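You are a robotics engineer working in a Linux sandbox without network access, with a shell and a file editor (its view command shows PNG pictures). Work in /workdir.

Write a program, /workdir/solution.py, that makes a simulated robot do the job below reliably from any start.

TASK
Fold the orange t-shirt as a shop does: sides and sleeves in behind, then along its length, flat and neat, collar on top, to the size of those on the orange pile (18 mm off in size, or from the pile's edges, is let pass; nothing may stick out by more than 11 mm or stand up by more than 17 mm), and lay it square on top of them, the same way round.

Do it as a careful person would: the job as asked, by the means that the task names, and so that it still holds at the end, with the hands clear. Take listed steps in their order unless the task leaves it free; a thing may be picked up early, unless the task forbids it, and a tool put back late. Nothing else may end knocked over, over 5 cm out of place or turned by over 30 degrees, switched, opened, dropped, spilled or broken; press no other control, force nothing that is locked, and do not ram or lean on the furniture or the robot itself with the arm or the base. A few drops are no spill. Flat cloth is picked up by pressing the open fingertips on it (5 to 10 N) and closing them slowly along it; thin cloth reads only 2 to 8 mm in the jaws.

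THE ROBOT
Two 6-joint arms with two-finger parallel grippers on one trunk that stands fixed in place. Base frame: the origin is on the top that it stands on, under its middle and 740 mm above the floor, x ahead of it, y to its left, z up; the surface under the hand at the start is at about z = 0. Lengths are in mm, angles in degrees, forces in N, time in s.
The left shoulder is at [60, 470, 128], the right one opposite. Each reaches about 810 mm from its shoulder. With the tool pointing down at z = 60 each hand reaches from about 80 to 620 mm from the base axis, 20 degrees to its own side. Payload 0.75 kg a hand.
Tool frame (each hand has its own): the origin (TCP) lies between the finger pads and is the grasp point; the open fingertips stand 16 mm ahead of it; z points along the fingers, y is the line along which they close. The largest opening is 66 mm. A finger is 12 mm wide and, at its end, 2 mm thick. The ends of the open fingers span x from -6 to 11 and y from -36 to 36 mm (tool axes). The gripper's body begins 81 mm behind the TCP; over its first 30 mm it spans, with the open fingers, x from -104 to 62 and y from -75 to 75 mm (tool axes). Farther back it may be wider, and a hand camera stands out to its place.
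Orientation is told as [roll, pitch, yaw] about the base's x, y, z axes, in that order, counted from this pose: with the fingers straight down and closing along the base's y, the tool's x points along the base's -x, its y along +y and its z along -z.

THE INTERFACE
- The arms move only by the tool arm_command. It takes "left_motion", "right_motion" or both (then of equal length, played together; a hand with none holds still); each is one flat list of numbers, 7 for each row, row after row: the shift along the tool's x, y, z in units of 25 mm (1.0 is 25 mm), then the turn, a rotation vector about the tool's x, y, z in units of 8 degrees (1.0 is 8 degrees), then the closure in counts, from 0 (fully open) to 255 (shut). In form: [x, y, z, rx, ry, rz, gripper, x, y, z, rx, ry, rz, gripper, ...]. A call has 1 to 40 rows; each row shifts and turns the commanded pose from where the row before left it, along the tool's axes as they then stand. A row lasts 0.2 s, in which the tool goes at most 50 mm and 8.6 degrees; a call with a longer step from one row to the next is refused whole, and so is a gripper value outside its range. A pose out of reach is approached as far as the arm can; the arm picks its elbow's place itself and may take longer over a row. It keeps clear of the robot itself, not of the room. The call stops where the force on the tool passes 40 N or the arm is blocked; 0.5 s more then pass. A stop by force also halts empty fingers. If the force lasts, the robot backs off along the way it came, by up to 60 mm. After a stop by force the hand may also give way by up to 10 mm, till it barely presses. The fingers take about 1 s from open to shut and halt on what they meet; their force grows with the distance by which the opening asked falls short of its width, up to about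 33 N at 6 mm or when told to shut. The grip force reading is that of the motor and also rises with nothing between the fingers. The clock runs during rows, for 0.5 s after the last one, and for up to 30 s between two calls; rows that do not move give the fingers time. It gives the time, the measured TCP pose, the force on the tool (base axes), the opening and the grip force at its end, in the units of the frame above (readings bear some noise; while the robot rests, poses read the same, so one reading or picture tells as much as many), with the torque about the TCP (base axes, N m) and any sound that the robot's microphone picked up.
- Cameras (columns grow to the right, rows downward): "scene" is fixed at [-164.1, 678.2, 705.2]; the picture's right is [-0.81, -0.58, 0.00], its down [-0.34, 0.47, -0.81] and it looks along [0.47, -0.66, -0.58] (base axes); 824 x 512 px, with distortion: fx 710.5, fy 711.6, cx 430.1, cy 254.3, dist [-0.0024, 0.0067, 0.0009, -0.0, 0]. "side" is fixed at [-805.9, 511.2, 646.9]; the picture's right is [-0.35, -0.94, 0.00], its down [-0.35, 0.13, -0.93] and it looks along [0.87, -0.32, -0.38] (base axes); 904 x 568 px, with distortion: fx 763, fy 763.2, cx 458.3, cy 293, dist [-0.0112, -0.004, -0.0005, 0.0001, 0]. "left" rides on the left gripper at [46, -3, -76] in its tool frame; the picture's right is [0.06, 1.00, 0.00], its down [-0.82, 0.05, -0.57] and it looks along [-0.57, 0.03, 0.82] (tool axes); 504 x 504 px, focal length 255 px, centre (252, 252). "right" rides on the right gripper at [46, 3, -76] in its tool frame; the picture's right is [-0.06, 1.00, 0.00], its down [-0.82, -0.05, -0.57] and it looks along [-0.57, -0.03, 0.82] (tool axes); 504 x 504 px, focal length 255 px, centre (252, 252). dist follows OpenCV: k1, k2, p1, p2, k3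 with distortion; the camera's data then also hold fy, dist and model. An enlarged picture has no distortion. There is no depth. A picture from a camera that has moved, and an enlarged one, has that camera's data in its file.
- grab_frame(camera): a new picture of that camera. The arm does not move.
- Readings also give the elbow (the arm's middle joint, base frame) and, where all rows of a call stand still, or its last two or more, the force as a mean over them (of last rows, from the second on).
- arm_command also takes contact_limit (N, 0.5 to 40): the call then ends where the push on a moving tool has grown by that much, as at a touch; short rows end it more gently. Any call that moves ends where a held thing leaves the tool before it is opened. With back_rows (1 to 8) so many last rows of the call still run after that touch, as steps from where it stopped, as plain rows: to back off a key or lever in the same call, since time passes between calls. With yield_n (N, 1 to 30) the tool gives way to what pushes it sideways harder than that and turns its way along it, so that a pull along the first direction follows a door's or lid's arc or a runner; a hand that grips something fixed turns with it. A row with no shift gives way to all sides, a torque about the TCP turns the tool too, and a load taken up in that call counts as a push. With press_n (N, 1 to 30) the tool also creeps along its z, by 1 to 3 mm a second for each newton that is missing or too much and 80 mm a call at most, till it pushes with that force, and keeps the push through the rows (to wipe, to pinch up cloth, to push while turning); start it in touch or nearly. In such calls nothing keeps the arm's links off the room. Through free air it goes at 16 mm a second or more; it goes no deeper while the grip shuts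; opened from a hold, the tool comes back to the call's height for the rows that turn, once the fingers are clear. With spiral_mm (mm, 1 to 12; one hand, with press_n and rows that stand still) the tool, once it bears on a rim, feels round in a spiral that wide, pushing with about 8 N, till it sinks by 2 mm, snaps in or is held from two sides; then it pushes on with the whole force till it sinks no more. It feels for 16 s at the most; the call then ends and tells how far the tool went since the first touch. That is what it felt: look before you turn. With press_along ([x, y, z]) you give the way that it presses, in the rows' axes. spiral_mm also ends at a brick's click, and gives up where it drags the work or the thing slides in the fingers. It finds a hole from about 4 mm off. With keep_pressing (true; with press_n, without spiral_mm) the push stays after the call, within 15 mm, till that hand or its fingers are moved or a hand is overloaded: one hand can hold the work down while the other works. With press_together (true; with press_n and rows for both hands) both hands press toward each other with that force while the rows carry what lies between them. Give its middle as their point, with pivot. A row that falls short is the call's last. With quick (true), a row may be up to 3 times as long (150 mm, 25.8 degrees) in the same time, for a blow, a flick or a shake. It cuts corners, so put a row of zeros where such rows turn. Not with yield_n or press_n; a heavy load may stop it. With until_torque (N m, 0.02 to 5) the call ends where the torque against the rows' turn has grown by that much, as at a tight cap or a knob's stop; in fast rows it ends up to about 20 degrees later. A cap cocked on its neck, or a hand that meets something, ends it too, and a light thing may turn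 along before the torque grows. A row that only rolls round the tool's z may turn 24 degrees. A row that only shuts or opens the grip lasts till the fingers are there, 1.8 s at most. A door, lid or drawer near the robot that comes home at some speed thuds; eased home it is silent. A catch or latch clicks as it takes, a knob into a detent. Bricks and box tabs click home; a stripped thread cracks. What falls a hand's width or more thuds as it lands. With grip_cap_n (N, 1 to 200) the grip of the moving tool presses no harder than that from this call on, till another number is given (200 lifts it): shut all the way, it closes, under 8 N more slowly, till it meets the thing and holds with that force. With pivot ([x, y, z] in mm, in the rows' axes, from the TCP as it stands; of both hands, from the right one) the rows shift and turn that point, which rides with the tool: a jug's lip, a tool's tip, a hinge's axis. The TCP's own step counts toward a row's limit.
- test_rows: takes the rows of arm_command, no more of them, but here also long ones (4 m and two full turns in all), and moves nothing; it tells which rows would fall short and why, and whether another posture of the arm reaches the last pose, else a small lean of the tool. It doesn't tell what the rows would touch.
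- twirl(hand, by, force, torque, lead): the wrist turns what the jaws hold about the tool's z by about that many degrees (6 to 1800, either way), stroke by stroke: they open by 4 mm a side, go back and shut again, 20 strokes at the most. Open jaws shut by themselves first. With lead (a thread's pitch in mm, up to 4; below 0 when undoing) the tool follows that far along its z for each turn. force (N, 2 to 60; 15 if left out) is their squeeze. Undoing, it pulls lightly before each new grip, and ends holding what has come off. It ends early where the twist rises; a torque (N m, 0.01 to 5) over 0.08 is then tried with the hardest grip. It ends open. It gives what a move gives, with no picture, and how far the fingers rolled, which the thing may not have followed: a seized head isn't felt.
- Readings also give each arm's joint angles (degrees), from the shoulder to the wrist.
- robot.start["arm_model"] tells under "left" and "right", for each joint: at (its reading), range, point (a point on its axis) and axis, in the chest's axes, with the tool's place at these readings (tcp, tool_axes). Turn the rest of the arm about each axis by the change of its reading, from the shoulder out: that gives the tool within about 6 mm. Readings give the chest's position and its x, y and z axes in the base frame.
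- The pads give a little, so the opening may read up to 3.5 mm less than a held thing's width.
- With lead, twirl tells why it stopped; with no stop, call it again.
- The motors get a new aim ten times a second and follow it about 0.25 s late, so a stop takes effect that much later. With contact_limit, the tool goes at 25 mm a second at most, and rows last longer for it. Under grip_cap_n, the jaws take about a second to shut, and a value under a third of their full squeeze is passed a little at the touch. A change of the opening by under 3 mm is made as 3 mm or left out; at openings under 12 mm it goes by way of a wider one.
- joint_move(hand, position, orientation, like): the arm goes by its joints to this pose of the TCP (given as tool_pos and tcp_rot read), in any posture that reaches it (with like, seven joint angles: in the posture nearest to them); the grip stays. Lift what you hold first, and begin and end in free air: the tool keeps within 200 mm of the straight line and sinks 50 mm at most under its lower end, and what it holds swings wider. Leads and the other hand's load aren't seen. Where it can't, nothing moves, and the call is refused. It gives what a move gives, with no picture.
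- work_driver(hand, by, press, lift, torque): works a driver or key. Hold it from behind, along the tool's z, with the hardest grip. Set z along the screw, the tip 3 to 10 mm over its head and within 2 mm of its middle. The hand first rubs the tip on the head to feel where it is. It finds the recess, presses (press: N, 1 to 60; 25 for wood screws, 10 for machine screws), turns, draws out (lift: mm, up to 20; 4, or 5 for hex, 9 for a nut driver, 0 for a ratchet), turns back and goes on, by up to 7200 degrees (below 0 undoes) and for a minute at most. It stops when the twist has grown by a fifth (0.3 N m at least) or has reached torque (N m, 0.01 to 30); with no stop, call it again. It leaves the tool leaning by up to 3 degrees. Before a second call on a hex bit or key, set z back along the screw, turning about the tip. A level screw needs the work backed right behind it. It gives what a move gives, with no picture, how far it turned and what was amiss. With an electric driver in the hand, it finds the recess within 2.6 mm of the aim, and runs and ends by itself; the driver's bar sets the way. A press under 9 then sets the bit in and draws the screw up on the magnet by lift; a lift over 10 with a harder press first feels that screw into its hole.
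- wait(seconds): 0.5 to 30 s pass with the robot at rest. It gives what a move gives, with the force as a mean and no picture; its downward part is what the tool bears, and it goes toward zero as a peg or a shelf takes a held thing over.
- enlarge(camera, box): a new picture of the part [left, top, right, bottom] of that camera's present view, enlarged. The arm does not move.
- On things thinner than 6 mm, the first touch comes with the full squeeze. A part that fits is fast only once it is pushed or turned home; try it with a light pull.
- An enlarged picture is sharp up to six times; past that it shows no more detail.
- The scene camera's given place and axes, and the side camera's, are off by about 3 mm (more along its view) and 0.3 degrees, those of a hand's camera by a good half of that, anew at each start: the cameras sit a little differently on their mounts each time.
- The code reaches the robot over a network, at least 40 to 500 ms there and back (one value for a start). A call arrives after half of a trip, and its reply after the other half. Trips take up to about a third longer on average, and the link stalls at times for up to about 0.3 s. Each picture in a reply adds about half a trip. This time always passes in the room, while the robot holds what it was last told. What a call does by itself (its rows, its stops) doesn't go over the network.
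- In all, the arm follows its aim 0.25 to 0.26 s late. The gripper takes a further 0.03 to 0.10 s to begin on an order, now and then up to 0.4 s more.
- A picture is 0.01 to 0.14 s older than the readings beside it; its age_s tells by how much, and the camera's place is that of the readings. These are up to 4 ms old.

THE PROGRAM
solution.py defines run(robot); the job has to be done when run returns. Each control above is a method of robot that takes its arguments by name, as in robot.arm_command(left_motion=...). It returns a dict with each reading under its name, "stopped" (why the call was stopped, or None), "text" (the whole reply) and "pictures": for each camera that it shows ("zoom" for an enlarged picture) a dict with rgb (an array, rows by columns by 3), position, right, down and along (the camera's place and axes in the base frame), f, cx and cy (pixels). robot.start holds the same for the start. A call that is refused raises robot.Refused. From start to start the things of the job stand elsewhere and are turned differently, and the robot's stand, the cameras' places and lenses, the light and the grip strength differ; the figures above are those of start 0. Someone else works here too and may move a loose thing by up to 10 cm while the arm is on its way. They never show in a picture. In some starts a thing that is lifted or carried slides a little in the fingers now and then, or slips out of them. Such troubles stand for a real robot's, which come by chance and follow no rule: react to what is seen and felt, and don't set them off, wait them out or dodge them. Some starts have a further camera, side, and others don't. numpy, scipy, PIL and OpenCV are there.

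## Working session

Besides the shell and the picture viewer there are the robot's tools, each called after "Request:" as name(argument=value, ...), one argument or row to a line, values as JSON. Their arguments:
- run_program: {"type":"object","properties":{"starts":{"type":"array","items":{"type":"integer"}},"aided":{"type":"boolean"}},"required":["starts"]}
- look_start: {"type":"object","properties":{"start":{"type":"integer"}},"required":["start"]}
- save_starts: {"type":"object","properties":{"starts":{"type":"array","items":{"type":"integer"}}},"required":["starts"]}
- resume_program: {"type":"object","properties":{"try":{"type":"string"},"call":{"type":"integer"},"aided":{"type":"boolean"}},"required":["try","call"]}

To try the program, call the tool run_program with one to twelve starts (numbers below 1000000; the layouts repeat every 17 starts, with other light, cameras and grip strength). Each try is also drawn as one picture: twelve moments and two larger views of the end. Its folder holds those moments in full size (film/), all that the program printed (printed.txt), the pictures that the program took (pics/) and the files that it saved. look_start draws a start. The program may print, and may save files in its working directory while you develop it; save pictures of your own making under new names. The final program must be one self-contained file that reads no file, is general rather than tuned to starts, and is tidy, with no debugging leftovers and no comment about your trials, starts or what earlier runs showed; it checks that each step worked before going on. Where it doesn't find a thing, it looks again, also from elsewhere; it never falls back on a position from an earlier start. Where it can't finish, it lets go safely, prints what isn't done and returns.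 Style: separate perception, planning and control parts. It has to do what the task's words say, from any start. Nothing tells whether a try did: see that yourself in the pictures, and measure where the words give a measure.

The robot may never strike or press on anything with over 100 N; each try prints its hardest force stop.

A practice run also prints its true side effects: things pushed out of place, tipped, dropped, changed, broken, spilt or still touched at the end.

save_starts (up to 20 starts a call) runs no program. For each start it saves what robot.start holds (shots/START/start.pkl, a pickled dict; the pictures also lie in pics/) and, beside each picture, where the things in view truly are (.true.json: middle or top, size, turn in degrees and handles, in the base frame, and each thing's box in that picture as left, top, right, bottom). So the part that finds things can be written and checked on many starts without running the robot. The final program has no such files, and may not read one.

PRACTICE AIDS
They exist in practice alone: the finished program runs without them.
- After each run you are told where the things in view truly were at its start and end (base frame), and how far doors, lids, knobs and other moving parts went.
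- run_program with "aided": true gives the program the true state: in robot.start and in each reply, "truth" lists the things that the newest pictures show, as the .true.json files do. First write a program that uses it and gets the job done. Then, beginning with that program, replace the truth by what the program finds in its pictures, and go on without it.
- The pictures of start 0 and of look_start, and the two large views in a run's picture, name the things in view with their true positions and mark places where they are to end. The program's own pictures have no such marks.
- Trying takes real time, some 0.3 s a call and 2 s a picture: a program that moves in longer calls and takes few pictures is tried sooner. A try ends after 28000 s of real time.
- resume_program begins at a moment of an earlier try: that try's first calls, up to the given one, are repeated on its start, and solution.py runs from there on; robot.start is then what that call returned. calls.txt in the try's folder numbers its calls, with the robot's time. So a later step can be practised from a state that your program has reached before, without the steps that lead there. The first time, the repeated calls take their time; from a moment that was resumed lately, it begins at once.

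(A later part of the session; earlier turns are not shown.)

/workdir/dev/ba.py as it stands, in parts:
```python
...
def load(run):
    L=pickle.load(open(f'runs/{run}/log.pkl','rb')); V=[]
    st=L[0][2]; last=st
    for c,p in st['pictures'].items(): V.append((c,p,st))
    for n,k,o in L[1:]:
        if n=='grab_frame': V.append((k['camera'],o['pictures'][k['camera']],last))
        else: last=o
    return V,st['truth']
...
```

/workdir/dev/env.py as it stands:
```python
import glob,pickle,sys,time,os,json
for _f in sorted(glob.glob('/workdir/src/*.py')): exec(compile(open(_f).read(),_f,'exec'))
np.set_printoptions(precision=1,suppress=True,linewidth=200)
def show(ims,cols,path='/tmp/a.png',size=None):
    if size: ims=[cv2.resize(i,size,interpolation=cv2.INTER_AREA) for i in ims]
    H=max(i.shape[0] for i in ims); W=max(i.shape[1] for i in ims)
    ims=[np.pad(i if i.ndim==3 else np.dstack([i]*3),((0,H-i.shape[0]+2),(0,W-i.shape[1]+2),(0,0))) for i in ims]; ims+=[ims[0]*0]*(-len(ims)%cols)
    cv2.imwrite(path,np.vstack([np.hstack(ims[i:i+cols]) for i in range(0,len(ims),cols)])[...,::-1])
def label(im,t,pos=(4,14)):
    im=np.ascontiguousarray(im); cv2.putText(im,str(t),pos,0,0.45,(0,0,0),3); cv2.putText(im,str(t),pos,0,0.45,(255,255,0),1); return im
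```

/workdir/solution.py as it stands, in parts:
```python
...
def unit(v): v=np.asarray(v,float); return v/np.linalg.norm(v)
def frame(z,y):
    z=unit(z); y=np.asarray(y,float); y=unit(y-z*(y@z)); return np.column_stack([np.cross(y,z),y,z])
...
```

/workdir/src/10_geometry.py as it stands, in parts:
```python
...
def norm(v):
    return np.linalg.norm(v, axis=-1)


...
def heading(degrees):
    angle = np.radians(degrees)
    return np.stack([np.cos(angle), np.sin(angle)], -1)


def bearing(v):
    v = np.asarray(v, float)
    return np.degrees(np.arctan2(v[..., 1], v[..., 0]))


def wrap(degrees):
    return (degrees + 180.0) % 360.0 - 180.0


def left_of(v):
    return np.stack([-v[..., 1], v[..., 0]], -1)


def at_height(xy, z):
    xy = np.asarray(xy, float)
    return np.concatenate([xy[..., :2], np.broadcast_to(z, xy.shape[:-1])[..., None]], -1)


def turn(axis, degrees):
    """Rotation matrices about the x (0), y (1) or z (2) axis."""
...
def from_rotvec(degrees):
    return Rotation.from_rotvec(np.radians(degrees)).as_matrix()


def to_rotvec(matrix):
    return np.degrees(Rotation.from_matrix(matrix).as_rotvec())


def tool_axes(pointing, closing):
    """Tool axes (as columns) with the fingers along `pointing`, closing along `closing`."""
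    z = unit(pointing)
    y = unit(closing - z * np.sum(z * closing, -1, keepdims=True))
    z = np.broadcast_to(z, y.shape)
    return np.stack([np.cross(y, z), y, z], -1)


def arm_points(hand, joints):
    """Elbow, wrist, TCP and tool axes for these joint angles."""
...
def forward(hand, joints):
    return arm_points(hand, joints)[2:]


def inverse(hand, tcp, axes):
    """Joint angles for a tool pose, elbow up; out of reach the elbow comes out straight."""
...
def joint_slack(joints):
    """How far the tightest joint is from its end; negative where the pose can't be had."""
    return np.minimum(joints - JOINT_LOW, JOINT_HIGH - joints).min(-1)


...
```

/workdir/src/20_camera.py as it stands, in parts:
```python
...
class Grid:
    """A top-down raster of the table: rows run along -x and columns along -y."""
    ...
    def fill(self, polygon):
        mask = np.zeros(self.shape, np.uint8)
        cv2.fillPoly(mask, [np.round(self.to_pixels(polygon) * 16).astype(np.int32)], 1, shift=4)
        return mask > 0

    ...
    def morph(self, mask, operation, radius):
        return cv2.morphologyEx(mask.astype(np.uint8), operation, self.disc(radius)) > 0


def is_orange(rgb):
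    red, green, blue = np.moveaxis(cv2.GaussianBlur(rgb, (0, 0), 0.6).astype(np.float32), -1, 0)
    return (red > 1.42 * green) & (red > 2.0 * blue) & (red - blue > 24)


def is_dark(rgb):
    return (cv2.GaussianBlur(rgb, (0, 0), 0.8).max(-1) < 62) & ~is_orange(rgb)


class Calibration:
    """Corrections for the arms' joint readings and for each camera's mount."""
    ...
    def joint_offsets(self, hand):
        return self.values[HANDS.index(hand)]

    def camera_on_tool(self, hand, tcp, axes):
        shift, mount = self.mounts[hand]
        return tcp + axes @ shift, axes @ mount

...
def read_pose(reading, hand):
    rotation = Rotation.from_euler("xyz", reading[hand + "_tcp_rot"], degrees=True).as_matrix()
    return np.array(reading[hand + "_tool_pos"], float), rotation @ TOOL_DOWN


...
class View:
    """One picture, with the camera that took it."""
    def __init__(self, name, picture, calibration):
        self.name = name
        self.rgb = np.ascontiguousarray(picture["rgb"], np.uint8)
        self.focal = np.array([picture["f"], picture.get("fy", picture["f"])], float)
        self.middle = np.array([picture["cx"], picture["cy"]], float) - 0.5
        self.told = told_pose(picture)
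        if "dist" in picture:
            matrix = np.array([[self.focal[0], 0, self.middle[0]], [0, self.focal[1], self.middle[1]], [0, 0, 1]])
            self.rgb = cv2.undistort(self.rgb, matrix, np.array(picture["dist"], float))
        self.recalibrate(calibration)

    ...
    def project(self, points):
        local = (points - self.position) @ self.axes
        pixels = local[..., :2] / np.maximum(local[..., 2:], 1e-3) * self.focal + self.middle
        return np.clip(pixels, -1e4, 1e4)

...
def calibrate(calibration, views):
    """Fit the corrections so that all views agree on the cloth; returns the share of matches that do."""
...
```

```bash
cd /workdir; cat > src/30_map.py <<'E'

# =============================================================================
# Perception: the cloth from above
# =============================================================================

TABLE_GRID = Grid((-250.0, -700.0), (850.0, 700.0), 2.0)
# The part of a hand camera's picture that the open fingers leave free.
CLEAR_OF_FINGERS = np.array([(2, 2), (501, 2), (501, 218), (337, 184), (324, 228), (398, 450), (398, 501),
                             (96, 501), (96, 450), (181, 222), (174, 189), (2, 228)], np.int32)
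HAND_WINDOW = cv2.fillPoly(np.zeros((504, 504), np.uint8), [CLEAR_OF_FINGERS], 1)


class TopView:
    """Several views merged on a horizontal plane: where there is cloth, and what it looks like."""

    def __init__(self, views, grid=TABLE_GRID, z=3.0, pile=None):
        self.grid, self.views = grid, views
        points = at_height(grid.points(), z)
        self.rgb = np.zeros(grid.shape + (3,), np.uint8)
        best = np.zeros(grid.shape, np.float32)
        cloth, bare = np.zeros(grid.shape, bool), np.zeros(grid.shape, bool)
        for view in views:
            orange, usable = is_orange(view.rgb), usable_pixels(view, pile)
            other = usable & ~orange & ~is_dark(view.rgb)
            pixels = view.project(points).astype(np.float32)
            layers = np.dstack([orange & usable, other, usable]).astype(np.uint8) * 255
            layers = cv2.remap(layers, pixels, None, cv2.INTER_LINEAR) > 127
            cloth |= layers[..., 0]
            bare |= layers[..., 1]
            sight = view.position - points
            sharpness = view.focal[0] * sight[..., 2] ** 2 / norm(sight) ** 3 * layers[..., 2]
            better = sharpness > best
            self.rgb[better] = cv2.remap(view.rgb, pixels, None, cv2.INTER_LINEAR)[better]
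            best[better] = sharpness[better]
        self.seen = best > 0
        self.orange = cloth & ~bare
        self.mask = largest_patch(ndimage.binary_fill_holes(grid.morph(self.orange, cv2.MORPH_CLOSE, 2)))


def usable_pixels(view, pile):
    """The pixels of a view that neither the fingers nor the pile fill."""
    usable = HAND_WINDOW.copy() if view.name in HANDS and view.whole else np.ones(view.rgb.shape[:2], np.uint8)
    if pile is not None:
        solid = np.concatenate([at_height(pile.corners(14), z) for z in (0.0, 44.0)])
        if ((solid - view.position) @ view.axes[:, 2] > 20).all():
            cv2.fillConvexPoly(usable, cv2.convexHull(view.project(solid).astype(np.int32)), 0)
    return usable > 0


def largest_patch(mask):
    labels, count = ndimage.label(mask)
    return labels == 1 + np.bincount(labels.ravel())[1:].argmax() if count else mask

E
sed -i 's/        self.told = told_pose(picture)/        self.whole = self.rgb.shape[:2] == (504, 504) and self.focal[0] < 300\n        self.told = told_pose(picture)/' src/20_camera.py
cat > src/50_armplan.py <<'E'

# =============================================================================
# Planning: arm motions
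# =============================================================================

# Spheres (x, y, z, radius) that cover a hand, in its tool frame.
HAND_SPHERES = np.array([(0, 0, -50, 32), (0, 50, -98, 30), (0, -50, -98, 30), (-74, 0, -112, 33),
                         (32, 0, -100, 30), (0, 0, -145, 45), (0, 0, -200, 45)], float)
# Spheres that cover the camera post between the arms and the arms' feet.
STAND_SPHERES = np.array([(0, 0, 10, 52), (0, 0, 70, 45)] + [(-0.2 * (z - 70), 0, z, 30) for z in range(120, 760, 40)]
                         + [(60, side * 470, z, radius) for side in (1, -1) for z, radius in ((-30, 115), (80, 75), (160, 55))],
                         float)
TILT_STEP = 7.5
TILTS = TILT_STEP * np.stack(np.mgrid[-18:19, -18:19], -1)


def hand_spheres(tcp, axes):
    return tcp[..., None, :] + HAND_SPHERES[:, :3] @ np.swapaxes(axes, -1, -2)


def sphere_gap(centres, radii, other_centres, other_radii):
    gaps = norm(centres[..., :, None, :] - other_centres[..., None, :, :]) - radii[:, None] - other_radii
    return gaps.min((-1, -2))


def clearance(tcp, axes, floor=0.0):
    """The gap between a hand's body and the table or the robot's stand."""
    centres = hand_spheres(tcp, axes)
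    stand = sphere_gap(centres, HAND_SPHERES[:, 3], STAND_SPHERES[:, :3], STAND_SPHERES[:, 3])
    return np.minimum(stand, (centres[..., 1:, 2] - HAND_SPHERES[1:, 3]).min(-1) - floor)


def hands_gap(first, second):
    return sphere_gap(hand_spheres(*first), HAND_SPHERES[:, 3], hand_spheres(*second), HAND_SPHERES[:, 3])


def leaned(tilt, spin):
    """Tool axes: turned by `spin` about the vertical, then the fingers swung towards the `tilt` vector."""
    tilt = np.asarray(tilt, float)
    swing = from_rotvec(at_height(-left_of(tilt), 0.0).reshape(-1, 3)).reshape(tilt.shape[:-1] + (3, 3))
    return swing @ turn(2, spin) @ TOOL_DOWN


def tilt_and_spin(axes):
    pointing = axes[:, 2]
    tilt = unit(pointing[:2]) * np.degrees(np.arccos(np.clip(-pointing[2], -1, 1)))
    return tilt, bearing(-(TOOL_DOWN @ leaned(tilt, 0.0).T @ axes)[:2, 0])


@dataclass
class Path:
    """Tool poses, close enough together to be joined by straight steps."""
    tcp: np.ndarray
    axes: np.ndarray

    def __add__(self, other):
        return Path(np.concatenate([self.tcp, other.tcp]), np.concatenate([self.axes, other.axes]))

    def at(self, index):
        """The poses at fractional indices."""
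        low = np.clip(np.floor(index).astype(int), 0, len(self.tcp) - 2)
        part = (index - low)[:, None]
        twist = to_rotvec(np.swapaxes(self.axes[low], 1, 2) @ self.axes[low + 1])
        return Path(self.tcp[low] * (1 - part) + self.tcp[low + 1] * part, self.axes[low] @ from_rotvec(twist * part))

    def stretched(self, count):
        return self.at(np.linspace(0, len(self.tcp) - 1, count))

    def effort(self, speed, turning):
        """The rows that each step takes at these limits."""
        twist = to_rotvec(np.swapaxes(self.axes[:-1], 1, 2) @ self.axes[1:])
        return np.maximum(norm(np.diff(self.tcp, axis=0)) / speed, norm(twist) / turning)


def straight_path(*poses):
    return Path(np.array([pose[0] for pose in poses]), np.array([pose[1] for pose in poses]))


def free_path(hand, start, goal, floor=70.0):
    """A move through the air by the joints, raised where it would dip or graze the stand."""
    share = np.linspace(0.0, 1.0, 31)[:, None]
    first, last = inverse(hand, *start), inverse(hand, *goal)
    lowest = min(floor, start[0][2], goal[0][2]) - 2.0
    wanted = min(15.0, clearance(*start) - 1, clearance(*goal) - 1)
    best = None
    for draw_in in (0.0, 10.0, 20.0, 30.0, 45.0):
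        joints = first + (last - first) * share + np.sin(np.pi * share) * [0, -draw_in, 0.4 * draw_in, 0, 0, 0]
        path = Path(*forward(hand, joints))
        slack = min(path.tcp[:, 2].min() - lowest, clearance(path.tcp, path.axes).min() - wanted)
        if best is None or slack > best[0]:
            best = slack, path
        if slack >= 0:
            break
    return best[1]


def carry_path(hand, tips, spins, first_tilt, last_tilt=None, wish=None, partner=None):
    """Tool poses that put the fingertips along `tips`, leaning no more than reach and room demand.

    Returns the path and its cost, which is above 1e4 where some pose can't be had.
    """
    count = len(tips)
    spins = np.broadcast_to(spins, (count,))
    axes = leaned(TILTS, 0.0) @ (TOOL_DOWN @ turn(2, spins) @ TOOL_DOWN)[:, None, None]
    tcp = tips[:, None, None] - TIP * axes[..., 2]
    slack = joint_slack(inverse(hand, tcp, axes))
    wish = np.zeros((count, 2)) if wish is None else np.broadcast_to(wish, (count, 2))
    cost = (norm(TILTS - wish[:, None, None]) / 45.0) ** 2 + 0.02 * np.maximum(10 - slack, 0) ** 2 + 1e4 * (slack < 0)
    able = slack >= 0
    gap = np.zeros(slack.shape)
    gap[able] = clearance(tcp[able], axes[able])
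    if partner is not None:
        step = np.nonzero(able)[0]
        gap[able] = np.minimum(gap[able], hands_gap((tcp[able], axes[able]), (partner.tcp[step], partner.axes[step])) - 10)
    cost += 0.02 * np.maximum(18 - gap, 0) ** 2 + 1e4 * (gap < 0)
    for end, tilt in ((0, first_tilt), (-1, last_tilt)):
        if tilt is not None:
            cost[end] = 100.0 * norm(TILTS - tilt) ** 2
            cost[end] -= cost[end].min()
    near = np.mgrid[-2:3, -2:3]
    penalty = 0.12 * (near ** 2).sum(0) ** 1.5
    for k in range(1, count):
        cost[k] += ndimage.grey_erosion(cost[k - 1], structure=-penalty, mode="constant", cval=1e9)
    cell = np.array(np.unravel_index(cost[-1].argmin(), TILTS.shape[:2]))
    total, chosen = cost[-1].min(), [TILTS[tuple(cell)]]
    for k in range(count - 2, -1, -1):
        around = np.pad(cost[k], 2, constant_values=1e9)[cell[0]:cell[0] + 5, cell[1]:cell[1] + 5] + penalty
        cell = cell + np.unravel_index(around.argmin(), (5, 5)) - 2
        chosen.append(TILTS[tuple(cell)])
    tilts = ndimage.gaussian_filter1d(np.array(chosen[::-1]), 1.0, axis=0, mode="nearest")
    tilts[0] = first_tilt
    if last_tilt is not None:
        tilts[-1] = last_tilt
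    axes = leaned(tilts, spins)
    return Path(tips - TIP * axes[..., 2], axes), total


def pinch_options(hand, point, closing, leeway=30.0, z=0.0):
    """Ways to set both fingertips on a point, closing about along a bearing: (cost, tilt, spin), best first."""
    off, flip, lean = (part.ravel() for part in np.meshgrid(
        np.linspace(-leeway, leeway, 2 * int(np.ceil(leeway / 10)) + 1), [0.0, 180.0], np.arange(-52.5, 53, TILT_STEP)))
    spin = wrap(closing - 90.0 + off + flip)
    tilt = heading(spin) * lean[:, None]
    axes = leaned(tilt, spin)
    tcp = at_height(point, z) - TIP * axes[..., 2]
    joints = inverse(hand, tcp, axes)
    slack = np.minimum(joint_slack(joints), joint_slack(inverse(hand, tcp + 50 * UP, axes)))
    gap = clearance(tcp, axes)
    cost = ((lean / 25.0) ** 2 + (off / 20.0) ** 2 + (joints[:, 5] / 120.0) ** 2
            + 0.02 * np.maximum(12 - slack, 0) ** 2 + 0.01 * np.maximum(18 - gap, 0) ** 2)
    return [(cost[k], tilt[k], spin[k]) for k in np.argsort(cost) if slack[k] > 0 and gap[k] > 4]


class Lookouts:
    """A stock of arm postures from which a hand's camera looks down on the table."""

    def __init__(self, calibration):
        self.stock = {}
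        random = np.random.default_rng(0)
        for hand in HANDS:
            joints = random.uniform([-80, -28, 26, -60, 25, -160], [80, 55, 140, 60, 118, 160], (120000, 6))
            _, wrist, tcp, axes = arm_points(hand, joints)
            keep = ((tcp[:, 0] > 120) & (tcp[:, 0] < 520) & (tcp[:, 2] > 170) & (axes[:, 2, 2] < -0.4)
                    & (SIDE[hand] * tcp[:, 1] > 120) & (SIDE[hand] * tcp[:, 1] < 460) & (SIDE[hand] * wrist[:, 1] > 120))
            joints, tcp, axes = joints[keep][:7000], tcp[keep][:7000], axes[keep][:7000]
            keep = clearance(tcp, axes) > 40
            self.stock[hand] = (joints[keep],) + calibration.camera_on_tool(hand, tcp[keep], axes[keep])

    def quality(self, hand, points):
        """How well each posture sees each point: 0 is not at all, 1 is from straight above."""
        _, position, axes = self.stock[hand]
        sight = points - position[:, None]
        local = sight @ axes
        pixels = np.clip(local[..., :2] / np.maximum(local[..., 2:], 1.0) * 255.0 + 252.0, 0, 503).astype(int)
        window = cv2.erode(HAND_WINDOW, np.ones((13, 13), np.uint8))
        distance = norm(sight)
        return window[pixels[..., 1], pixels[..., 0]] * (0.5 - 0.5 * sight[..., 2] / distance) * (1 - distance / 5000)

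    def choose(self, hand, points, seen, now, avoid=()):
        """The posture that adds most to what is `seen` of the points, and what is seen with it."""
        joints, quality = self.stock[hand][0], self.quality(hand, points)
        gain = np.maximum(quality, seen).mean(1) + 0.15 * quality.mean(1) - 1.5e-4 * np.abs(joints - now).max(1)
        for other in avoid:
            gain -= 0.3 * np.exp(-(norm((joints - other) * [1.5, 1.5, 1, 1.5, 1, 0.5]) / 50.0) ** 2)
        best = gain.argmax()
        return joints[best], np.maximum(quality[best], seen)

E
cat > src/70_rig.py <<'E'

# =============================================================================
# Control
# =============================================================================

OPEN, SHUT = 0, 255
FULL_OPENING = 66.0


def closure_for(opening):
    return int(round(255 * (1 - opening / FULL_OPENING)))


class Rig:
    """The two arms and the cameras, in true (calibrated) coordinates."""

    def __init__(self, robot):
        self.robot = robot
        self.reading = robot.start
        self.calibration = Calibration(robot.start)
        self.aim = {hand: read_pose(robot.start, hand) for hand in HANDS}
        self.closure = {hand: closure_for(min(self.gap(hand), FULL_OPENING)) for hand in HANDS}

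    def gap(self, hand):
        return self.reading[hand + "_finger_gap"]

    def joints(self, hand):
        return inverse(hand, *read_pose(self.reading, hand)) + self.calibration.joint_offsets(hand)

    def pose(self, hand):
        return forward(hand, self.joints(hand))

    def target(self, hand):
        """The pose that the hand was last told to take."""
        return forward(hand, inverse(hand, *self.aim[hand]) + self.calibration.joint_offsets(hand))

    def tip(self, hand):
        tcp, axes = self.pose(hand)
        return tcp + TIP * axes[:, 2]

    def look(self, camera):
        return View(camera, self.robot.grab_frame(camera=camera)["pictures"][camera], self.calibration)

    def zoom(self, camera, box):
        reply = self.robot.enlarge(camera=camera, box=[int(edge) for edge in box])
        return View(camera, reply["pictures"]["zoom"], self.calibration)

    def send(self, rows, **options):
        """Play rows (shift, turn and closure for each hand); returns whether all of them were done."""
        motions = {hand + "_motion": np.round(np.asarray(part, float) / [25, 25, 25, 8, 8, 8, 1], 5).ravel().tolist()
                   for hand, part in rows.items()}
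        self.reading = self.robot.arm_command(**motions, **options)
        done = not self.reading["stopped"] and "out of reach" not in self.reading["text"]
        for hand, part in rows.items():
            tcp, axes = self.aim[hand]
            for row in np.asarray(part, float):
                tcp, axes = tcp + axes @ row[:3], axes @ from_rotvec(row[3:6])
            self.closure[hand] = int(part[-1][6])
            self.aim[hand] = (tcp, axes) if done and "press_n" not in options else read_pose(self.reading, hand)
        return done

    def follow(self, paths, speed=45.0, turning=8.0, closure=None, rest=0, **options):
        """Move the hands together along their paths, at most `speed` mm and `turning` degrees a row."""
        count = max(len(path.tcp) for path in paths.values())
        paths = {hand: path.stretched(count) for hand, path in paths.items()}
        effort = np.max([path.effort(speed, turning) for path in paths.values()], 0)
        effort = np.r_[0.0, np.cumsum(effort + 1e-6)]
        steps = np.ones(int(np.ceil(effort[-1] + 0.8 * (effort[-1] > 1.2))))
        steps[[0, -1]] = 0.6
        index = np.interp(np.cumsum(steps) / steps.sum() * effort[-1], effort, np.arange(count))
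        rows = {}
        for hand, path in paths.items():
            told = self._as_told(hand, path.at(np.r_[index, [count - 1.0] * rest]))
            grip = np.full(len(told), (closure or {}).get(hand, self.closure[hand]))
            rows[hand] = np.column_stack([told, grip])
        longest = max(max(norm(part[:, :3]).max() / 50.0, norm(part[:, 3:6]).max() / 8.6) for part in rows.values())
        if longest > 0.995:
            options["quick"] = True
        return all(self.send({hand: part[first:first + 40] for hand, part in rows.items()}, **options)
                   for first in range(0, len(index) + rest, 40))

    def _as_told(self, hand, path):
        """The steps, in the tool's own axes, that make the true hand pass through these poses."""
        joints = inverse(hand, path.tcp, path.axes) - self.calibration.joint_offsets(hand)
        told = straight_path(self.aim[hand]) + Path(*forward(hand, joints))
        before = np.swapaxes(told.axes[:-1], 1, 2)
        return np.column_stack([np.einsum("nij,nj->ni", before, np.diff(told.tcp, axis=0)),
                                to_rotvec(before @ told.axes[1:])])

    def travel(self, goals, closure=None, rest=0):
        """Move empty hands through the air to these poses."""
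        paths = {hand: free_path(hand, self.target(hand), goal) for hand, goal in goals.items()}
        return self.follow(paths, speed=70.0, turning=16.0, closure=closure, rest=rest)

    def shift(self, shifts, **options):
        """Move the hands by these vectors without turning them."""
        paths = {}
        for hand, vector in shifts.items():
            tcp, axes = self.target(hand)
            paths[hand] = straight_path((tcp, axes), (tcp + vector, axes))
        return self.follow(paths, **options)

    def fingers(self, closures, rows=1, **options):
        """Open or shut the fingers over so many rows."""
        still = {hand: np.column_stack([np.zeros((rows, 6)), np.round(np.linspace(self.closure[hand], goal, rows + 1)[1:])])
                 for hand, goal in closures.items()}
        return self.send(still, **options)

E
cat > dev/rec.py <<'E'

# ---- development recorder ----
import pickle as _pickle, time as _time, traceback as _tb
class Recorder:
    def __init__(s,robot):
        s._r=robot; s.start=robot.start; s.Refused=robot.Refused; s.log=[('start',{},s._slim(robot.start))]; s.truth=robot.start.get('truth'); s.f=open('trace.txt','w'); s.t=0; s.t0=_time.time(); s.extra={}
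    def _slim(s,o):
        o=dict(o); o['pictures']={c:{**p,'rgb':cv2.imencode('.png',p['rgb'])[1].tobytes()} for c,p in o.get('pictures',{}).items()}; return o
    def note(s,*a):
        t=' '.join(str(np.round(x,1).tolist()) if isinstance(x,(np.ndarray,float)) else str(x) for x in a); s.f.write(f'# {t}\n'); s.f.flush(); s.log.append(('note',{},t))
    def __getattr__(s,name):
        def call(**k):
            t=_time.time(); o=getattr(s._r,name)(**k); dt=_time.time()-t
            s.log.append((name,k,s._slim(o))); s.truth=o.get('truth') or s.truth
            n=sum(1 for e in s.log if e[0] not in('note','start'))
            if 'left_tool_pos' in o:
                hs=[h for h in HANDS if h+'_motion' in k] or HANDS
                odd=[l for l in o['text'].split('\n') if not l.startswith(('time_s','left_','right_','chest','left joints','right joints'))]
                s.f.write(f"{n} {name} rows={len(k.get(hs[0]+'_motion',[]))//7} t={o['time_s']} real={dt:.0f} { {a:b for a,b in k.items() if 'motion' not in a} } "+' '.join(f"{h[0]}:{o[h+'_tool_pos']} F{o[h+'_wrist_force']} g{o[h+'_finger_gap']}" for h in hs)+(f" STOP {o['stopped']}" if o['stopped'] else '')+(' '+str(odd) if odd else '')+'\n')
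            else: s.f.write(f"{n} {name} {k} real={dt:.0f}\n")
            s.f.flush(); return o
        return call
    def shirt(s):
        return [t for t in s.truth if t['name']=='orange t-shirt'][0]
    def close(s):
        _pickle.dump((s.log,s.extra),open('log.pkl','wb')); print('real',round(_time.time()-s.t0))
def run(robot):
    rec=Recorder(robot)
    try: experiment(rec)
    except Exception: print(_tb.format_exc()[-900:])
    finally: rec.close()
E
cat >> dev/env.py <<'E'
def loadlog(run):
    d=glob.glob(f'/workdir/runs/{run}')[0]
    L,X=pickle.load(open(d+'/log.pkl','rb'))
    for n,k,o in L:
        if n!='note':
            for p in o['pictures'].values(): p['rgb']=cv2.imdecode(np.frombuffer(p['rgb'],'u1'),1)
    return L,X
E
cat > dev/common.py <<'E'

def disc_points(centre,r,z=0.0,step=45):
    g=np.mgrid[-r:r+1:step,-r:r+1:step].reshape(2,-1).T; g=g[norm(g)<=r]; return at_height(g+centre[:2],z)
def look_at(rig,lk,points,rounds=1,hands=HANDS,used=None):
    seen=np.zeros(len(points)); views=[]; used=used or {h:[] for h in HANDS}
    for k in range(rounds):
        goals={}
        for h in hands:
            q,seen=lk.choose(h,points,seen,rig.joints(h),used[h]); used[h].append(q); goals[h]=forward(h,q)
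        rig.travel(goals,closure={h:OPEN for h in hands},rest=1)
        views+=[rig.look(h) for h in hands]
    return views
def survey(rec,rig,lk):
    T=rec.start['truth']; heap=np.array(T[0]['centre']); pile=np.array(T[1]['centre'])
    pts=np.concatenate([disc_points(heap,100,30,30),disc_points(pile,120,35,45)])
    V=[View('scene',rec.start['pictures']['scene'],rig.calibration)]+look_at(rig,lk,pts,4)
    rec.note('calib',calibrate(rig.calibration,V),rig.calibration.values[:2]); rec.extra['cal']=rig.calibration.values
    return Box(pile[:2],heading(T[1]['yaw']+90),244,215)
def pinch(rec,rig,spots,opening=40,mode='press',depth=4,hover=45,rows=5):
    # spots: hand -> (xy, tilt, spin)
    goals={}
    for h,(xy,tilt,spin) in spots.items():
        A=leaned(tilt,spin); goals[h]=(at_height(xy,hover)-TIP*A[:,2],A)
    rig.travel(goals,closure={h:closure_for(opening) for h in spots})
    if mode=='press':
        rig.shift({h:-UP*(hover-4) for h in spots},speed=20)
        rig.fingers({h:closure_for(opening) for h in spots},rows=3,press_n=6)
        rig.fingers({h:SHUT for h in spots},rows=rows,press_n=6)
    else:
        rig.shift({h:-UP*(hover+depth) for h in spots},speed=20)
        rig.fingers({h:SHUT for h in spots},rows=rows)
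    rec.note('pinched',*[x for h in spots for x in (h,spots[h][0],rig.tip(h),rig.gap(h))])
def carry(rec,rig,lines,turns=None,count=24,wish=None,last=None,**opt):
    paths={}; partner=None
    for h,line in lines.items():
        tcp,A=rig.target(h); tilt,spin=tilt_and_spin(A)
        pts=np.vstack([tcp+TIP*A[:,2],line])
        tips=np.column_stack([np.interp(np.linspace(0,len(pts)-1,count),np.arange(len(pts)),c) for c in pts.T])
        paths[h],cost=carry_path(h,tips,spin+np.linspace(0,(turns or {}).get(h,0),count),tilt,(last or {}).get(h),(wish or {}).get(h),partner); partner=paths[h]
        if cost>1e4: rec.note('infeasible',h,cost)
    return rig.follow(paths,**opt)
def release(rec,rig,hands,opening=40,up=70):
    rig.fingers({h:closure_for(opening) for h in hands},rows=2)
    carry(rec,rig,{h:[rig.tip(h)+UP*up] for h in hands},count=6)
def corners(rec,rig):
    rig.look('scene'); s=rec.shirt(); C=np.array(s['own_corners']+[s['neck']]); rec.note('truth',C,s['lies_open'],s['top_z']); return C
def best_hand(xy,closing,leeway=30):
    o=[(opts[0][0],h,opts[0]) for h in HANDS for opts in [pinch_options(h,xy,closing,leeway)] if opts]; return min(o,key=lambda x:x[0])[1:]
E
cat > dev/e3.py <<'E'

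def experiment(rec):
    rig=Rig(rec); lk=Lookouts(rig.calibration); pile=survey(rec,rig,lk)
    key=int(abs(pile.centre[0]))
    mode,opening={340:('press',40),319:('pos',40),323:('pos',66),304:('press',66),115:('pos',30),179:('press',30)}[key]
    rec.note(mode,opening)
    C=corners(rec,rig); mid=np.array(rec.shirt()['centre'])
    tip=C[3,:2]; out=unit(tip-mid[:2]); tip=tip-out*12
    a,(c,tilt,spin)=best_hand(tip,bearing(out)+90,40); b=OTHER[a]
    pinch(rec,rig,{a:(tip,tilt,spin)},opening,mode,hover=100)
    y0=-np.sign(pile.centre[1])*40
    top=np.array([300,SIDE[a]*90,690.])
    sp=tilt_and_spin(rig.target(a)[1])[1]
    carry(rec,rig,{a:[at_height((tip*2+top[:2])/3,250),at_height((tip+top[:2]*2)/3,480),top]},turns={a:0.6*wrap(bearing(top-SHOULDER[a])-sp)})
    # second hand looks, then takes the lowest point
    C=corners(rec,rig); low=C[C[:4,2].argmin()]
    d=unit(at_height(low-SHOULDER[b],0)); A=tool_axes(unit(d-UP*0.6),np.cross(UP,d))
    rig.travel({b:(low-d*260+UP*130,A)},closure={b:OPEN},rest=1); rig.look(b)
    C=corners(rec,rig); low=C[C[:4,2].argmin()]; g=low+UP*18
    rig.travel({b:(g-A[:,2]*80,A)}); rig.look(b)
    rig.shift({b:A[:,2]*85},speed=30); rig.look(b)
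    rig.fingers({b:SHUT}); rec.note('gap',rig.gap(b)); D=norm(rig.tip(a)-rig.tip(b)); rec.note('span',D)
    C=corners(rec,rig)
    half=D/2-5; x0,x1=520,200
    P=lambda h,x,z:np.array([x,y0+SIDE[h]*half,z])
    if min(rig.gap(h) for h in HANDS)<0.5: return
    mida={h:(rig.tip(h)+P(h,400,450))/2 for h in HANDS}; e=unit(mida[a]-mida[b]); m=(mida[a]+mida[b])/2
    carry(rec,rig,{a:[m+e*half,P(a,400,450)],b:[m-e*half,P(b,400,450)]})
    C=corners(rec,rig); rig.look('side')
    carry(rec,rig,{h:[P(h,x0,400),P(h,x0-40,300),P(h,x0-130,150),P(h,x1+80,50),P(h,x1,15)] for h in HANDS})
    release(rec,rig,HANDS)
    V=look_at(rig,lk,disc_points(np.array([350,y0]),300,0,60),2)
    C=corners(rec,rig)
E
cat > dev/build.sh <<'E'
#!/bin/bash
cd /workdir; cat src/*.py "$@" > solution.py; python3 -c "
import ast;ast.parse(open('solution.py').read())"; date
E
chmod +x dev/build.sh
cat > dev/fake.py <<'E'
# kinematic stand-in for the robot, to catch plain errors before a slow run
import sys; exec(open('/workdir/dev/env.py').read())
class Fake:
    class Refused(Exception): pass
    def __init__(s,n):
        s.start=pickle.load(open(f'/workdir/shots/{n}/start.pkl','rb')); s.start['truth']=json.load(open(f'/workdir/shots/{n}/pics/000_scene.true.json'))['things']
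        s.P={h:read_pose(s.start,h) for h in HANDS}; s.cal=Calibration(s.start); s.t=0; s.g={h:66 for h in HANDS}
    def reading(s):
        o=dict(stopped=None,text='',time_s=round(s.t,1),pictures={},truth=s.start['truth'])
        for h,(p,A) in s.P.items():
            o[h+'_tool_pos']=p.round(1).tolist(); o[h+'_tcp_rot']=Rotation.from_matrix(A@TOOL_DOWN).as_euler('xyz',degrees=True).tolist(); o[h+'_finger_gap']=s.g[h]; o[h+'_wrist_force']=[0,0,0]
        return o
    def arm_command(s,**k):
        lim=3 if k.get('quick') else 1; T={}
        for h in HANDS:
            if h+'_motion' not in k: continue
            R=np.array(k[h+'_motion']).reshape(-1,7); p,A=s.P[h]; assert len(R)<=40
            for r in R:
                if norm(r[:3])*25>50*lim or norm(r[3:6])*8>8.6*lim: raise s.Refused(f'step {r}')
                p=p+A@r[:3]*25; A=A@from_rotvec(r[3:6]*8); q=inverse(h,p,A)
                if joint_slack(q)<-4: print('  slack',h,q,p)
                if clearance(p,A)<0: print('  clearance',h,p,clearance(p,A))
            s.P[h]=p,A; s.g[h]=max(3,round(66*(1-R[-1,6]/255),1))
        if hands_gap(*s.P.values())<0: print('  hands touch')
        s.t+=len(R)*0.2+0.7; return s.reading()
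    def wait(s,seconds): s.t+=seconds; return s.reading()
    def grab_frame(s,camera):
        p=dict(s.start['pictures'][camera])
        if camera in HANDS:
            pos,A=s.cal.camera_on_tool(camera,*s.P[camera]); p.update(position=pos,right=A[:,0],down=A[:,1],along=A[:,2],rgb=p['rgb']*0+120)
        return dict(pictures={camera:p},truth=s.start['truth'],text='taken',stopped=None)
if __name__=='__main__':
    os.makedirs('/tmp/fk',exist_ok=True); os.chdir('/tmp/fk'); G={}; exec(compile(open('/workdir/solution.py').read(),'solution.py','exec'),G)
    for n in sys.argv[1:]: print('start',n); G['run'](Fake(int(n)))
E
dev/build.sh dev/rec.py dev/common.py dev/e3.py; python3 dev/fake.py 7 10 9 15 0 13 2>&1 | cut -c1-200 | head -60; grep -v grab /tmp/fk/trace.txt | cut -c1-170
```

```text
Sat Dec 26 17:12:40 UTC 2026
start 7
  slack left [-46.    9.4  17.5 -28.2  63.5  -3.7] [294.8 105.1 689.4]
  slack right [  76.4  -11.9  141.4  175.4   14.6 -171.2] [152.3 -70.9 158.3]
  slack right [  78.5  -14.   145.7  180.    10.8 -180. ] [136.1 -96.8 131. ]
  slack right [  78.5  -14.   145.7  180.    10.8 -180. ] [136.1 -96.8 131. ]
  slack right [  78.5   -6.4  138.6  180.    11.2 -180. ] [143.9 -58.6 128.5]
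  slack right [  78.5    6.1  126.8  180.    11.9 -180. ] [156.5   3.2 112.8]
  slack right [  78.5   18.5  115.1  180.    12.6 -180. ] [168.   60.1  83.5]
  slack right [  78.5   25.9  108.1  180.    13.1 -180. ] [174.3  90.8  60.2]
  slack right [  78.5   28.8  104.8  180.    12.6 -180. ] [177.  104.2  52. ]
  slack right [  78.5   33.7   98.9  180.    11.6 -180. ] [181.6 126.5  38.3]
  slack right [  78.5   38.6   92.5  180.    10.2 -180. ] [186.1 148.8  24.6]
  slack right [  78.5   41.6   88.4  180.     9.1 -180. ] [188.9 162.2  16.4]
  slack right [  78.5   41.6   88.4  180.     9.1 -180. ] [188.9 162.2  16.4]
  slack right [  77.5   39.1   88.9  149.3    2.9 -149.6] [192.3 150.9  22.1]
real 2
start 10
  slack left [-46.    9.4  17.6 -28.2  63.5  -4.5] [294.8 105.1 689.4]
  slack right [  81.8  -20.4  151.2  180.     9.9 -180. ] [ 109.9 -123.3  131. ]
  slack right [  81.8  -20.4  151.2  180.     9.9 -180. ] [ 109.9 -123.3  131. ]
  slack right [  81.8  -20.9  151.  -170.9   10.1 -179.8] [ 115.7 -122.9  136.2]
  slack right [  81.8  -21.8  150.5 -155.3   10.3 -180. ] [ 125.1 -123.3  143.5]
  slack right [  81.8  -22.5  150.  -139.9   10.6 -179.9] [ 133.6 -125.3  148.3]
  slack right [  81.8  -23.2  149.5 -124.3   10.9 -179.9] [ 140.7 -128.2  150.8]
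  slack right [  81.8  -23.7  148.8 -108.7   11.2 -180. ] [ 145.8 -131.4  151.2]
  slack right [ 81.8 -23.9 148.1 -93.2  11.5 180. ] [ 148.3 -134.5  149.5]
  slack right [ 81.9 -23.9 147.3 -77.6  11.8 180. ] [ 148.  -136.8  146.4]
  slack right [ 81.8 -23.7 146.4 -62.1  12.1 180. ] [ 145.  -137.9  142.4]
  slack right [ 81.8 -23.1 145.4 -46.5  12.3 180. ] [ 139.2 -137.1  138.1]
  slack right [  81.8  -22.1  144.1  -31.    12.7 -180. ] [ 130.9 -134.2  134.2]
  slack right [  81.8  -20.9  142.8  -15.4   12.9 -180. ] [ 121.  -128.9  131.1]
  slack right [ 81.8 -19.3 141.4   0.1  13.2 180. ] [ 110.1 -121.3  129.1]
  slack right [  81.8  -17.2  139.7   15.7   13.5 -180. ] [  99.1 -110.6  128.5]
  slack right [  81.8  -14.8  138.    31.2   13.8 -180. ] [ 88.8 -97.6 128.9]
  slack right [  81.8  -12.1  136.1   46.7   14.1 -180. ] [ 80.2 -82.3 130.1]
  slack right [ 81.8  -9.1 134.1  62.3  14.3 180. ] [ 74.2 -64.8 131.4]
  slack right [ 81.8  -5.7 131.9  77.8  14.6 180. ] [ 71.6 -45.6 132. ]
  slack right [ 81.8  -2.  129.7  93.3  14.9 179.9] [ 72.4 -25.5 131. ]
  slack right [ 81.8   1.9 127.3 108.8  15.2 180. ] [ 76.9  -5.1 127.5]
  slack right [ 81.8   6.  124.9 124.5  15.5 179.8] [ 85.5  14.6 120.4]
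  slack right [ 81.8  10.3 122.4 140.   15.8 179.8] [ 97.2  32.7 109.4]
  slack right [ 81.8  14.7 119.8 155.3  16.1 179.9] [111.3  48.5  94.2]
  slack right [ 81.8  19.1 117.2 170.9  16.4 179.8] [127.3  60.5  74.1]
  slack right [  81.8   21.8  115.6  180.    16.5 -180. ] [137.2  66.1  60.2]
  slack right [  81.8   24.8  112.5  180.    16.3 -180. ] [139.2  79.6  52. ]
  slack right [  81.8   29.6  107.   180.    15.6 -180. ] [142.4 102.2  38.3]
  slack right [  81.8   34.4  101.1  180.    14.5 -180. ] [145.7 124.7  24.6]
  slack right [  81.8   37.3   97.3  180.    13.7 -180. ] [147.6 138.2  16.4]
  slack right [  81.8   37.3   97.3  180.    13.7 -180. ] [147.6 138.2  16.4]
real 2
start 9
  slack left [-62.   53.7  18.2  -1.2 104.6  24. ] [326.4 -39.1 150.4]
  slack left [-62.   57.9  16.7  -0.  105.4  16. ] [330.5 -37.7 116. ]
  clearance right [  51.7 -472.1  186. ] -13.6293275818375
  clearance right [  62.1 -439.9  168.1] -43.23903678978598
  clearance right [  83.8 -415.5  152.5] -55.18669474097641
  slack right [-127.1  -52.6  163.6   -0.3  125.  -170.1] [ 112.  -399.6  138.6]
  clearance right [ 112.  -399.6  138.6] -68.37839836051094
  slack right [-133.2  -54.1  167.4   -0.   125.7  180. ] [ 131.  -394.5  131. ]
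  clearance right [ 131.  -394.5  131. ] -79.81182956367849
1 arm_command rows=7 t=2.1 real=0 {'quick': True} l:[258.7, 173.5, 336.9] F[0, 0, 0] g66.0 r:[235.1, -255.1, 359.2] F[0, 0, 0] g66.0 ['']
4 arm_command rows=8 t=4.4 real=0 {'quick': True} l:[128.9, 176.8, 227.9] F[0, 0, 0] g66.0 r:[219.0, -161.3, 230.8] F[0, 0, 0] g66.0 ['']
7 arm_command rows=8 t=6.7 real=0 {'quick': True} l:[180.0, 125.1, 327.6] F[0, 0, 0] g66.0 r:[353.2, -151.1, 470.4] F[0, 0, 0] g66.0 ['']
10 arm_command rows=6 t=8.6 real=0 {'quick': True} l:[159.3, 124.7, 515.1] F[0, 0, 0] g66.0 r:[183.9, -128.2, 530.5] F[0, 0, 0] g66.0 ['']
# calib 0.0 [[0.0, 0.0, 0.0, 0.0, 0.0, 0.0], [0.0, 0.0, 0.0, 0.0, 0.0, 0.0]]
# press 30
# truth [[184.0, 107.0, 2.0], [252.0, 60.0, 4.0], [254.0, 3.0, 1.0], [203.0, 176.0, 1.0], [362.0, 69.0, 9.0]] 0.2 88.0
14 arm_command rows=11 t=11.5 real=0 {'quick': True} l:[209.7, 166.1, 116.0] F[0, 0, 0] g30.0 ['']
15 arm_command rows=6 t=13.4 real=0 {} l:[209.7, 166.1, 20.0] F[0, 0, 0] g30.0 ['']
16 arm_command rows=3 t=14.7 real=0 {'press_n': 6} l:[209.7, 166.1, 20.0] F[0, 0, 0] g30.0 ['']
17 arm_command rows=5 t=16.4 real=0 {'press_n': 6} l:[209.7, 166.1, 20.0] F[0, 0, 0] g3 ['']
# pinched left [209.7, 166.1] [209.7, 166.1, 4.0] 3
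18 arm_command rows=20 t=21.1 real=0 {} l:[294.8, 105.1, 689.4] F[0, 0, 0] g3 ['']
# truth [[184.0, 107.0, 2.0], [252.0, 60.0, 4.0], [254.0, 3.0, 1.0], [203.0, 176.0, 1.0], [362.0, 69.0, 9.0]] 0.2 88.0
20 arm_command rows=12 t=24.2 real=0 {'quick': True} r:[155.3, -237.6, 131.0] F[0, 0, 0] g66.0 ['']
# truth [[184.0, 107.0, 2.0], [252.0, 60.0, 4.0], [254.0, 3.0, 1.0], [203.0, 176.0, 1.0], [362.0, 69.0, 9.0]] 0.2 88.0
23 arm_command rows=5 t=25.9 real=0 {'quick': True} r:[228.0, -60.5, 60.2] F[0, 0, 0] g66.0 ['']
25 arm_command rows=4 t=27.4 real=0 {} r:[255.6, 7.0, 16.4] F[0, 0, 0] g66.0 ['']
27 arm_command rows=1 t=28.3 real=0 {} r:[255.6, 7.0, 16.4] F[0, 0, 0] g3 ['']
# gap 3
# span 686.6
# truth [[184.0, 107.0, 2.0], [252.0, 60.0, 4.0], [254.0, 3.0, 1.0], [203.0, 176.0, 1.0], [362.0, 69.0, 9.0]] 0.2 88.0
29 arm_command rows=19 t=32.8 real=0 {} l:[392.1, 380.3, 463.7] F[0, 0, 0] g3 r:[394.0, -301.7, 464.4] F[0, 0, 0] g3 ['']
# truth [[184.0, 107.0, 2.0], [252.0, 60.0, 4.0], [254.0, 3.0, 1.0], [203.0, 176.0, 1.0], [362.0, 69.0, 9.0]] 0.2 88.0
32 arm_command rows=16 t=36.7 real=0 {} l:[200.0, 378.3, 31.0] F[0, 0, 0] g3 r:[200.0, -298.3, 31.0] F[0, 0, 0] g3 ['']
33 arm_command rows=2 t=37.8 real=0 {} l:[200.0, 378.3, 31.0] F[0, 0, 0] g40.1 r:[200.0, -298.3, 31.0] F[0, 0, 0] g40.1 ['']
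34 arm_command rows=3 t=39.1 real=0 {} l:[200.0, 378.3, 101.0] F[0, 0, 0] g40.1 r:[200.0, -298.3, 101.0] F[0, 0, 0] g40.1 ['']
35 arm_command rows=10 t=41.8 real=0 {'quick': True} l:[360.6, 398.5, 561.0] F[0, 0, 0] g66.0 r:[286.0, -150.2, 421.4] F[0, 0, 0] g66.0 ['']
38 arm_command rows=8 t=44.1 real=0 {'quick': True} l:[170.7, 241.5, 489.5] F[0, 0, 0] g66.0 r:[260.6, -409.7, 623.8] F[0, 0, 0] g66.0 ['']
# truth [[184.0, 107.0, 2.0], [252.0, 60.0, 4.0], [254.0, 3.0, 1.0], [203.0, 176.0, 1.0], [362.0, 69.0, 9.0]] 0.2 88.0
```

```bash
cd /workdir; python3 - <<'E'
s=open('dev/e3.py').read()
a=s.index("    top=np.array([300"); b=s.index("    C=corners(rec,rig)\n    half")
s=s[:a]+'''    top=np.array([280,SIDE[a]*60,650.])
    sp=tilt_and_spin(rig.target(a)[1])[1]
    carry(rec,rig,{a:[at_height((tip*2+top[:2])/3,250),at_height((tip+top[:2]*2)/3,480),top]},turns={a:0.6*wrap(bearing(top-SHOULDER[a])-sp)})
    C=corners(rec,rig); low=C[C[:4,2].argmin()]; rig.look('side')
    carry(rec,rig,{a:[top+[10,SIDE[a]*60,-low[2]-60],top+[20,SIDE[a]*230,-low[2]-170]]})
    C=corners(rec,rig); low=C[np.argmax(norm(C[:4]-rig.tip(a)))]
    look_at(rig,lk,disc_points(low,150,0,50),1,hands=[b])
    out=unit(low[:2]-rig.tip(a)[:2]); g=low[:2]-out*14
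    c,tilt,spin=pinch_options(b,g,bearing(out)+90,40)[0]
    pinch(rec,rig,{b:(g,tilt,spin)},opening,mode)
    D=norm(rig.tip(a)-rig.tip(b)); rec.note('span',D)
'''+s[b:]
open('dev/e3.py','w').write(s)
E
dev/build.sh dev/rec.py dev/common.py dev/e3.py; python3 dev/fake.py 7 10 9 15 0 13 2>&1 | cut -c1-200 | head -20
```

```text
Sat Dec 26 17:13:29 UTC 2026
start 7
real 2
start 10
real 2
start 9
  slack left [-62.   53.7  18.2  -1.2 104.6  24. ] [326.4 -39.1 150.4]
  slack left [-62.   57.9  16.7  -0.  105.4  16. ] [330.5 -37.7 116. ]
real 1
start 15
real 1
start 0
real 1
start 13
real 1
```

Request:
run_program(
  starts=[7,10,9,15,0,13],
  aided=true,
)

```text
start 7: the program ran to its end; ended at 60 s after 42 calls; force stops 0; side effects: none; picture: runs/005_start7/film.png
truly, at the start (base frame, mm): orange t-shirt middle [188.0, 71.0, 30.0], its own corners (two of the hem, then the upper outer ends) [[267.0, 61.0, 2.0], [195.0, 101.0, 4.0], [188.0, 158.0, 1.0], [254.0, -10.0, 1.0]], the middle of its top edge [86.0, 83.0, 9.0], 18% lying open; folded orange t-shirt middle [340.0, 419.0, 31.0], turned 63.0 degrees; folded orange t-shirt middle [335.0, 425.0, 10.0], turned 61.0 degrees
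truly, at the end (base frame, mm): orange t-shirt middle [272.0, -44.0, 15.0], its own corners (two of the hem, then the upper outer ends) [[251.0, -117.0, 5.0], [441.0, -210.0, 8.0], [208.0, -225.0, 19.0], [244.0, 118.0, 37.0]], the middle of its top edge [211.0, -78.0, 2.0], 32% lying open; folded orange t-shirt middle [340.0, 419.0, 31.0], turned 63.0 degrees; folded orange t-shirt middle [335.0, 425.0, 10.0], turned 61.0 degrees
real 498

start 10: the program ran to its end; ended at 67 s after 40 calls; force stops 0; side effects: none; picture: runs/005_start10/film.png
truly, at the start (base frame, mm): orange t-shirt middle [148.0, 47.0, 30.0], its own corners (two of the hem, then the upper outer ends) [[229.0, 39.0, 2.0], [155.0, 78.0, 4.0], [147.0, 134.0, 1.0], [217.0, -32.0, 1.0]], the middle of its top edge [47.0, 56.0, 9.0], 18% lying open; folded orange t-shirt middle [319.0, 432.0, 31.0], turned 81.0 degrees; folded orange t-shirt middle [311.0, 448.0, 10.0], turned 78.0 degrees
truly, at the end (base frame, mm): orange t-shirt middle [257.0, -55.0, 17.0], its own corners (two of the hem, then the upper outer ends) [[257.0, -124.0, 3.0], [320.0, -274.0, 7.0], [200.0, -218.0, 6.0], [235.0, 119.0, 36.0]], the middle of its top edge [229.0, -51.0, 2.0], 29% lying open
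real 578

start 9: the program ran to its end; ended at 38 s after 27 calls; force stops 0; side effects: camp tee is still touched; picture: runs/005_start9/film.png
truly, at the start (base frame, mm): orange t-shirt middle [350.0, -129.0, 30.0], its own corners (two of the hem, then the upper outer ends) [[284.0, -83.0, 2.0], [329.0, -152.0, 4.0], [309.0, -205.0, 1.0], [328.0, -26.0, 1.0]], the middle of its top edge [434.0, -186.0, 9.0], 18% lying open; folded orange t-shirt middle [323.0, -436.0, 31.0], turned -67.0 degrees; folded orange t-shirt middle [336.0, -437.0, 10.0], turned -70.0 degrees
truly, at the end (base frame, mm): orange t-shirt middle [344.0, -132.0, 25.0], its own corners (two of the hem, then the upper outer ends) [[279.0, -84.0, 2.0], [321.0, -150.0, 4.0], [317.0, -199.0, 1.0], [328.0, -26.0, 1.0]], the middle of its top edge [433.0, -196.0, 13.0], 17% lying open; folded orange t-shirt middle [323.0, -436.0, 31.0], turned -67.0 degrees; folded orange t-shirt middle [336.0, -437.0, 10.0], turned -70.0 degrees
real 183

start 15: the program ran to its end; ended at 70 s after 42 calls; force stops 0; side effects: none; picture: runs/005_start15/film.png
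truly, at the start (base frame, mm): orange t-shirt middle [322.0, -68.0, 30.0], its own corners (two of the hem, then the upper outer ends) [[243.0, -57.0, 2.0], [315.0, -98.0, 4.0], [321.0, -155.0, 1.0], [257.0, 14.0, 1.0]], the middle of its top edge [424.0, -81.0, 9.0], 18% lying open; folded orange t-shirt middle [304.0, -410.0, 31.0], turned -69.0 degrees; folded orange t-shirt middle [317.0, -409.0, 10.0], turned -72.0 degrees
truly, at the end (base frame, mm): orange t-shirt middle [283.0, 37.0, 13.0], its own corners (two of the hem, then the upper outer ends) [[381.0, 181.0, 2.0], [423.0, -127.0, 2.0], [193.0, -133.0, 10.0], [196.0, 217.0, 1.0]], the middle of its top edge [363.0, 37.0, 6.0], 47% lying open
real 569

start 0: the program ran to its end; ended at 63 s after 40 calls; force stops 0; side effects: none; picture: runs/005_start0/film.png
truly, at the start (base frame, mm): orange t-shirt middle [161.0, 112.0, 30.0], its own corners (two of the hem, then the upper outer ends) [[84.0, 135.0, 2.0], [149.0, 83.0, 4.0], [147.0, 26.0, 1.0], [109.0, 203.0, 1.0]], the middle of its top edge [260.0, 84.0, 9.0], 18% lying open; folded orange t-shirt middle [115.0, -216.0, 31.0], turned -113.0 degrees; folded orange t-shirt middle [121.0, -223.0, 10.0], turned -116.0 degrees
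truly, at the end (base frame, mm): orange t-shirt middle [318.0, 43.0, 7.0], its own corners (two of the hem, then the upper outer ends) [[314.0, -48.0, 1.0], [268.0, -137.0, 2.0], [564.0, -51.0, 6.0], [215.0, 236.0, 9.0]], the middle of its top edge [437.0, 199.0, 2.0], 67% lying open
real 442

start 13: the program ran to its end; ended at 89 s after 42 calls; force stops 1, the hardest at 40 N; side effects: none; picture: runs/005_start13/film.png
truly, at the start (base frame, mm): orange t-shirt middle [262.0, 89.0, 30.0], its own corners (two of the hem, then the upper outer ends) [[184.0, 107.0, 2.0], [252.0, 60.0, 4.0], [254.0, 3.0, 1.0], [203.0, 176.0, 1.0]], the middle of its top edge [362.0, 69.0, 9.0], 18% lying open; folded orange t-shirt middle [179.0, -212.0, 31.0], turned -94.0 degrees; folded orange t-shirt middle [188.0, -224.0, 10.0], turned -97.0 degrees
truly, at the end (base frame, mm): orange t-shirt middle [348.0, 75.0, 10.0], its own corners (two of the hem, then the upper outer ends) [[388.0, 35.0, 2.0], [296.0, -158.0, 10.0], [562.0, -35.0, 1.0], [191.0, 266.0, 2.0]], the middle of its top edge [454.0, 223.0, 2.0], 65% lying open
real 575
```

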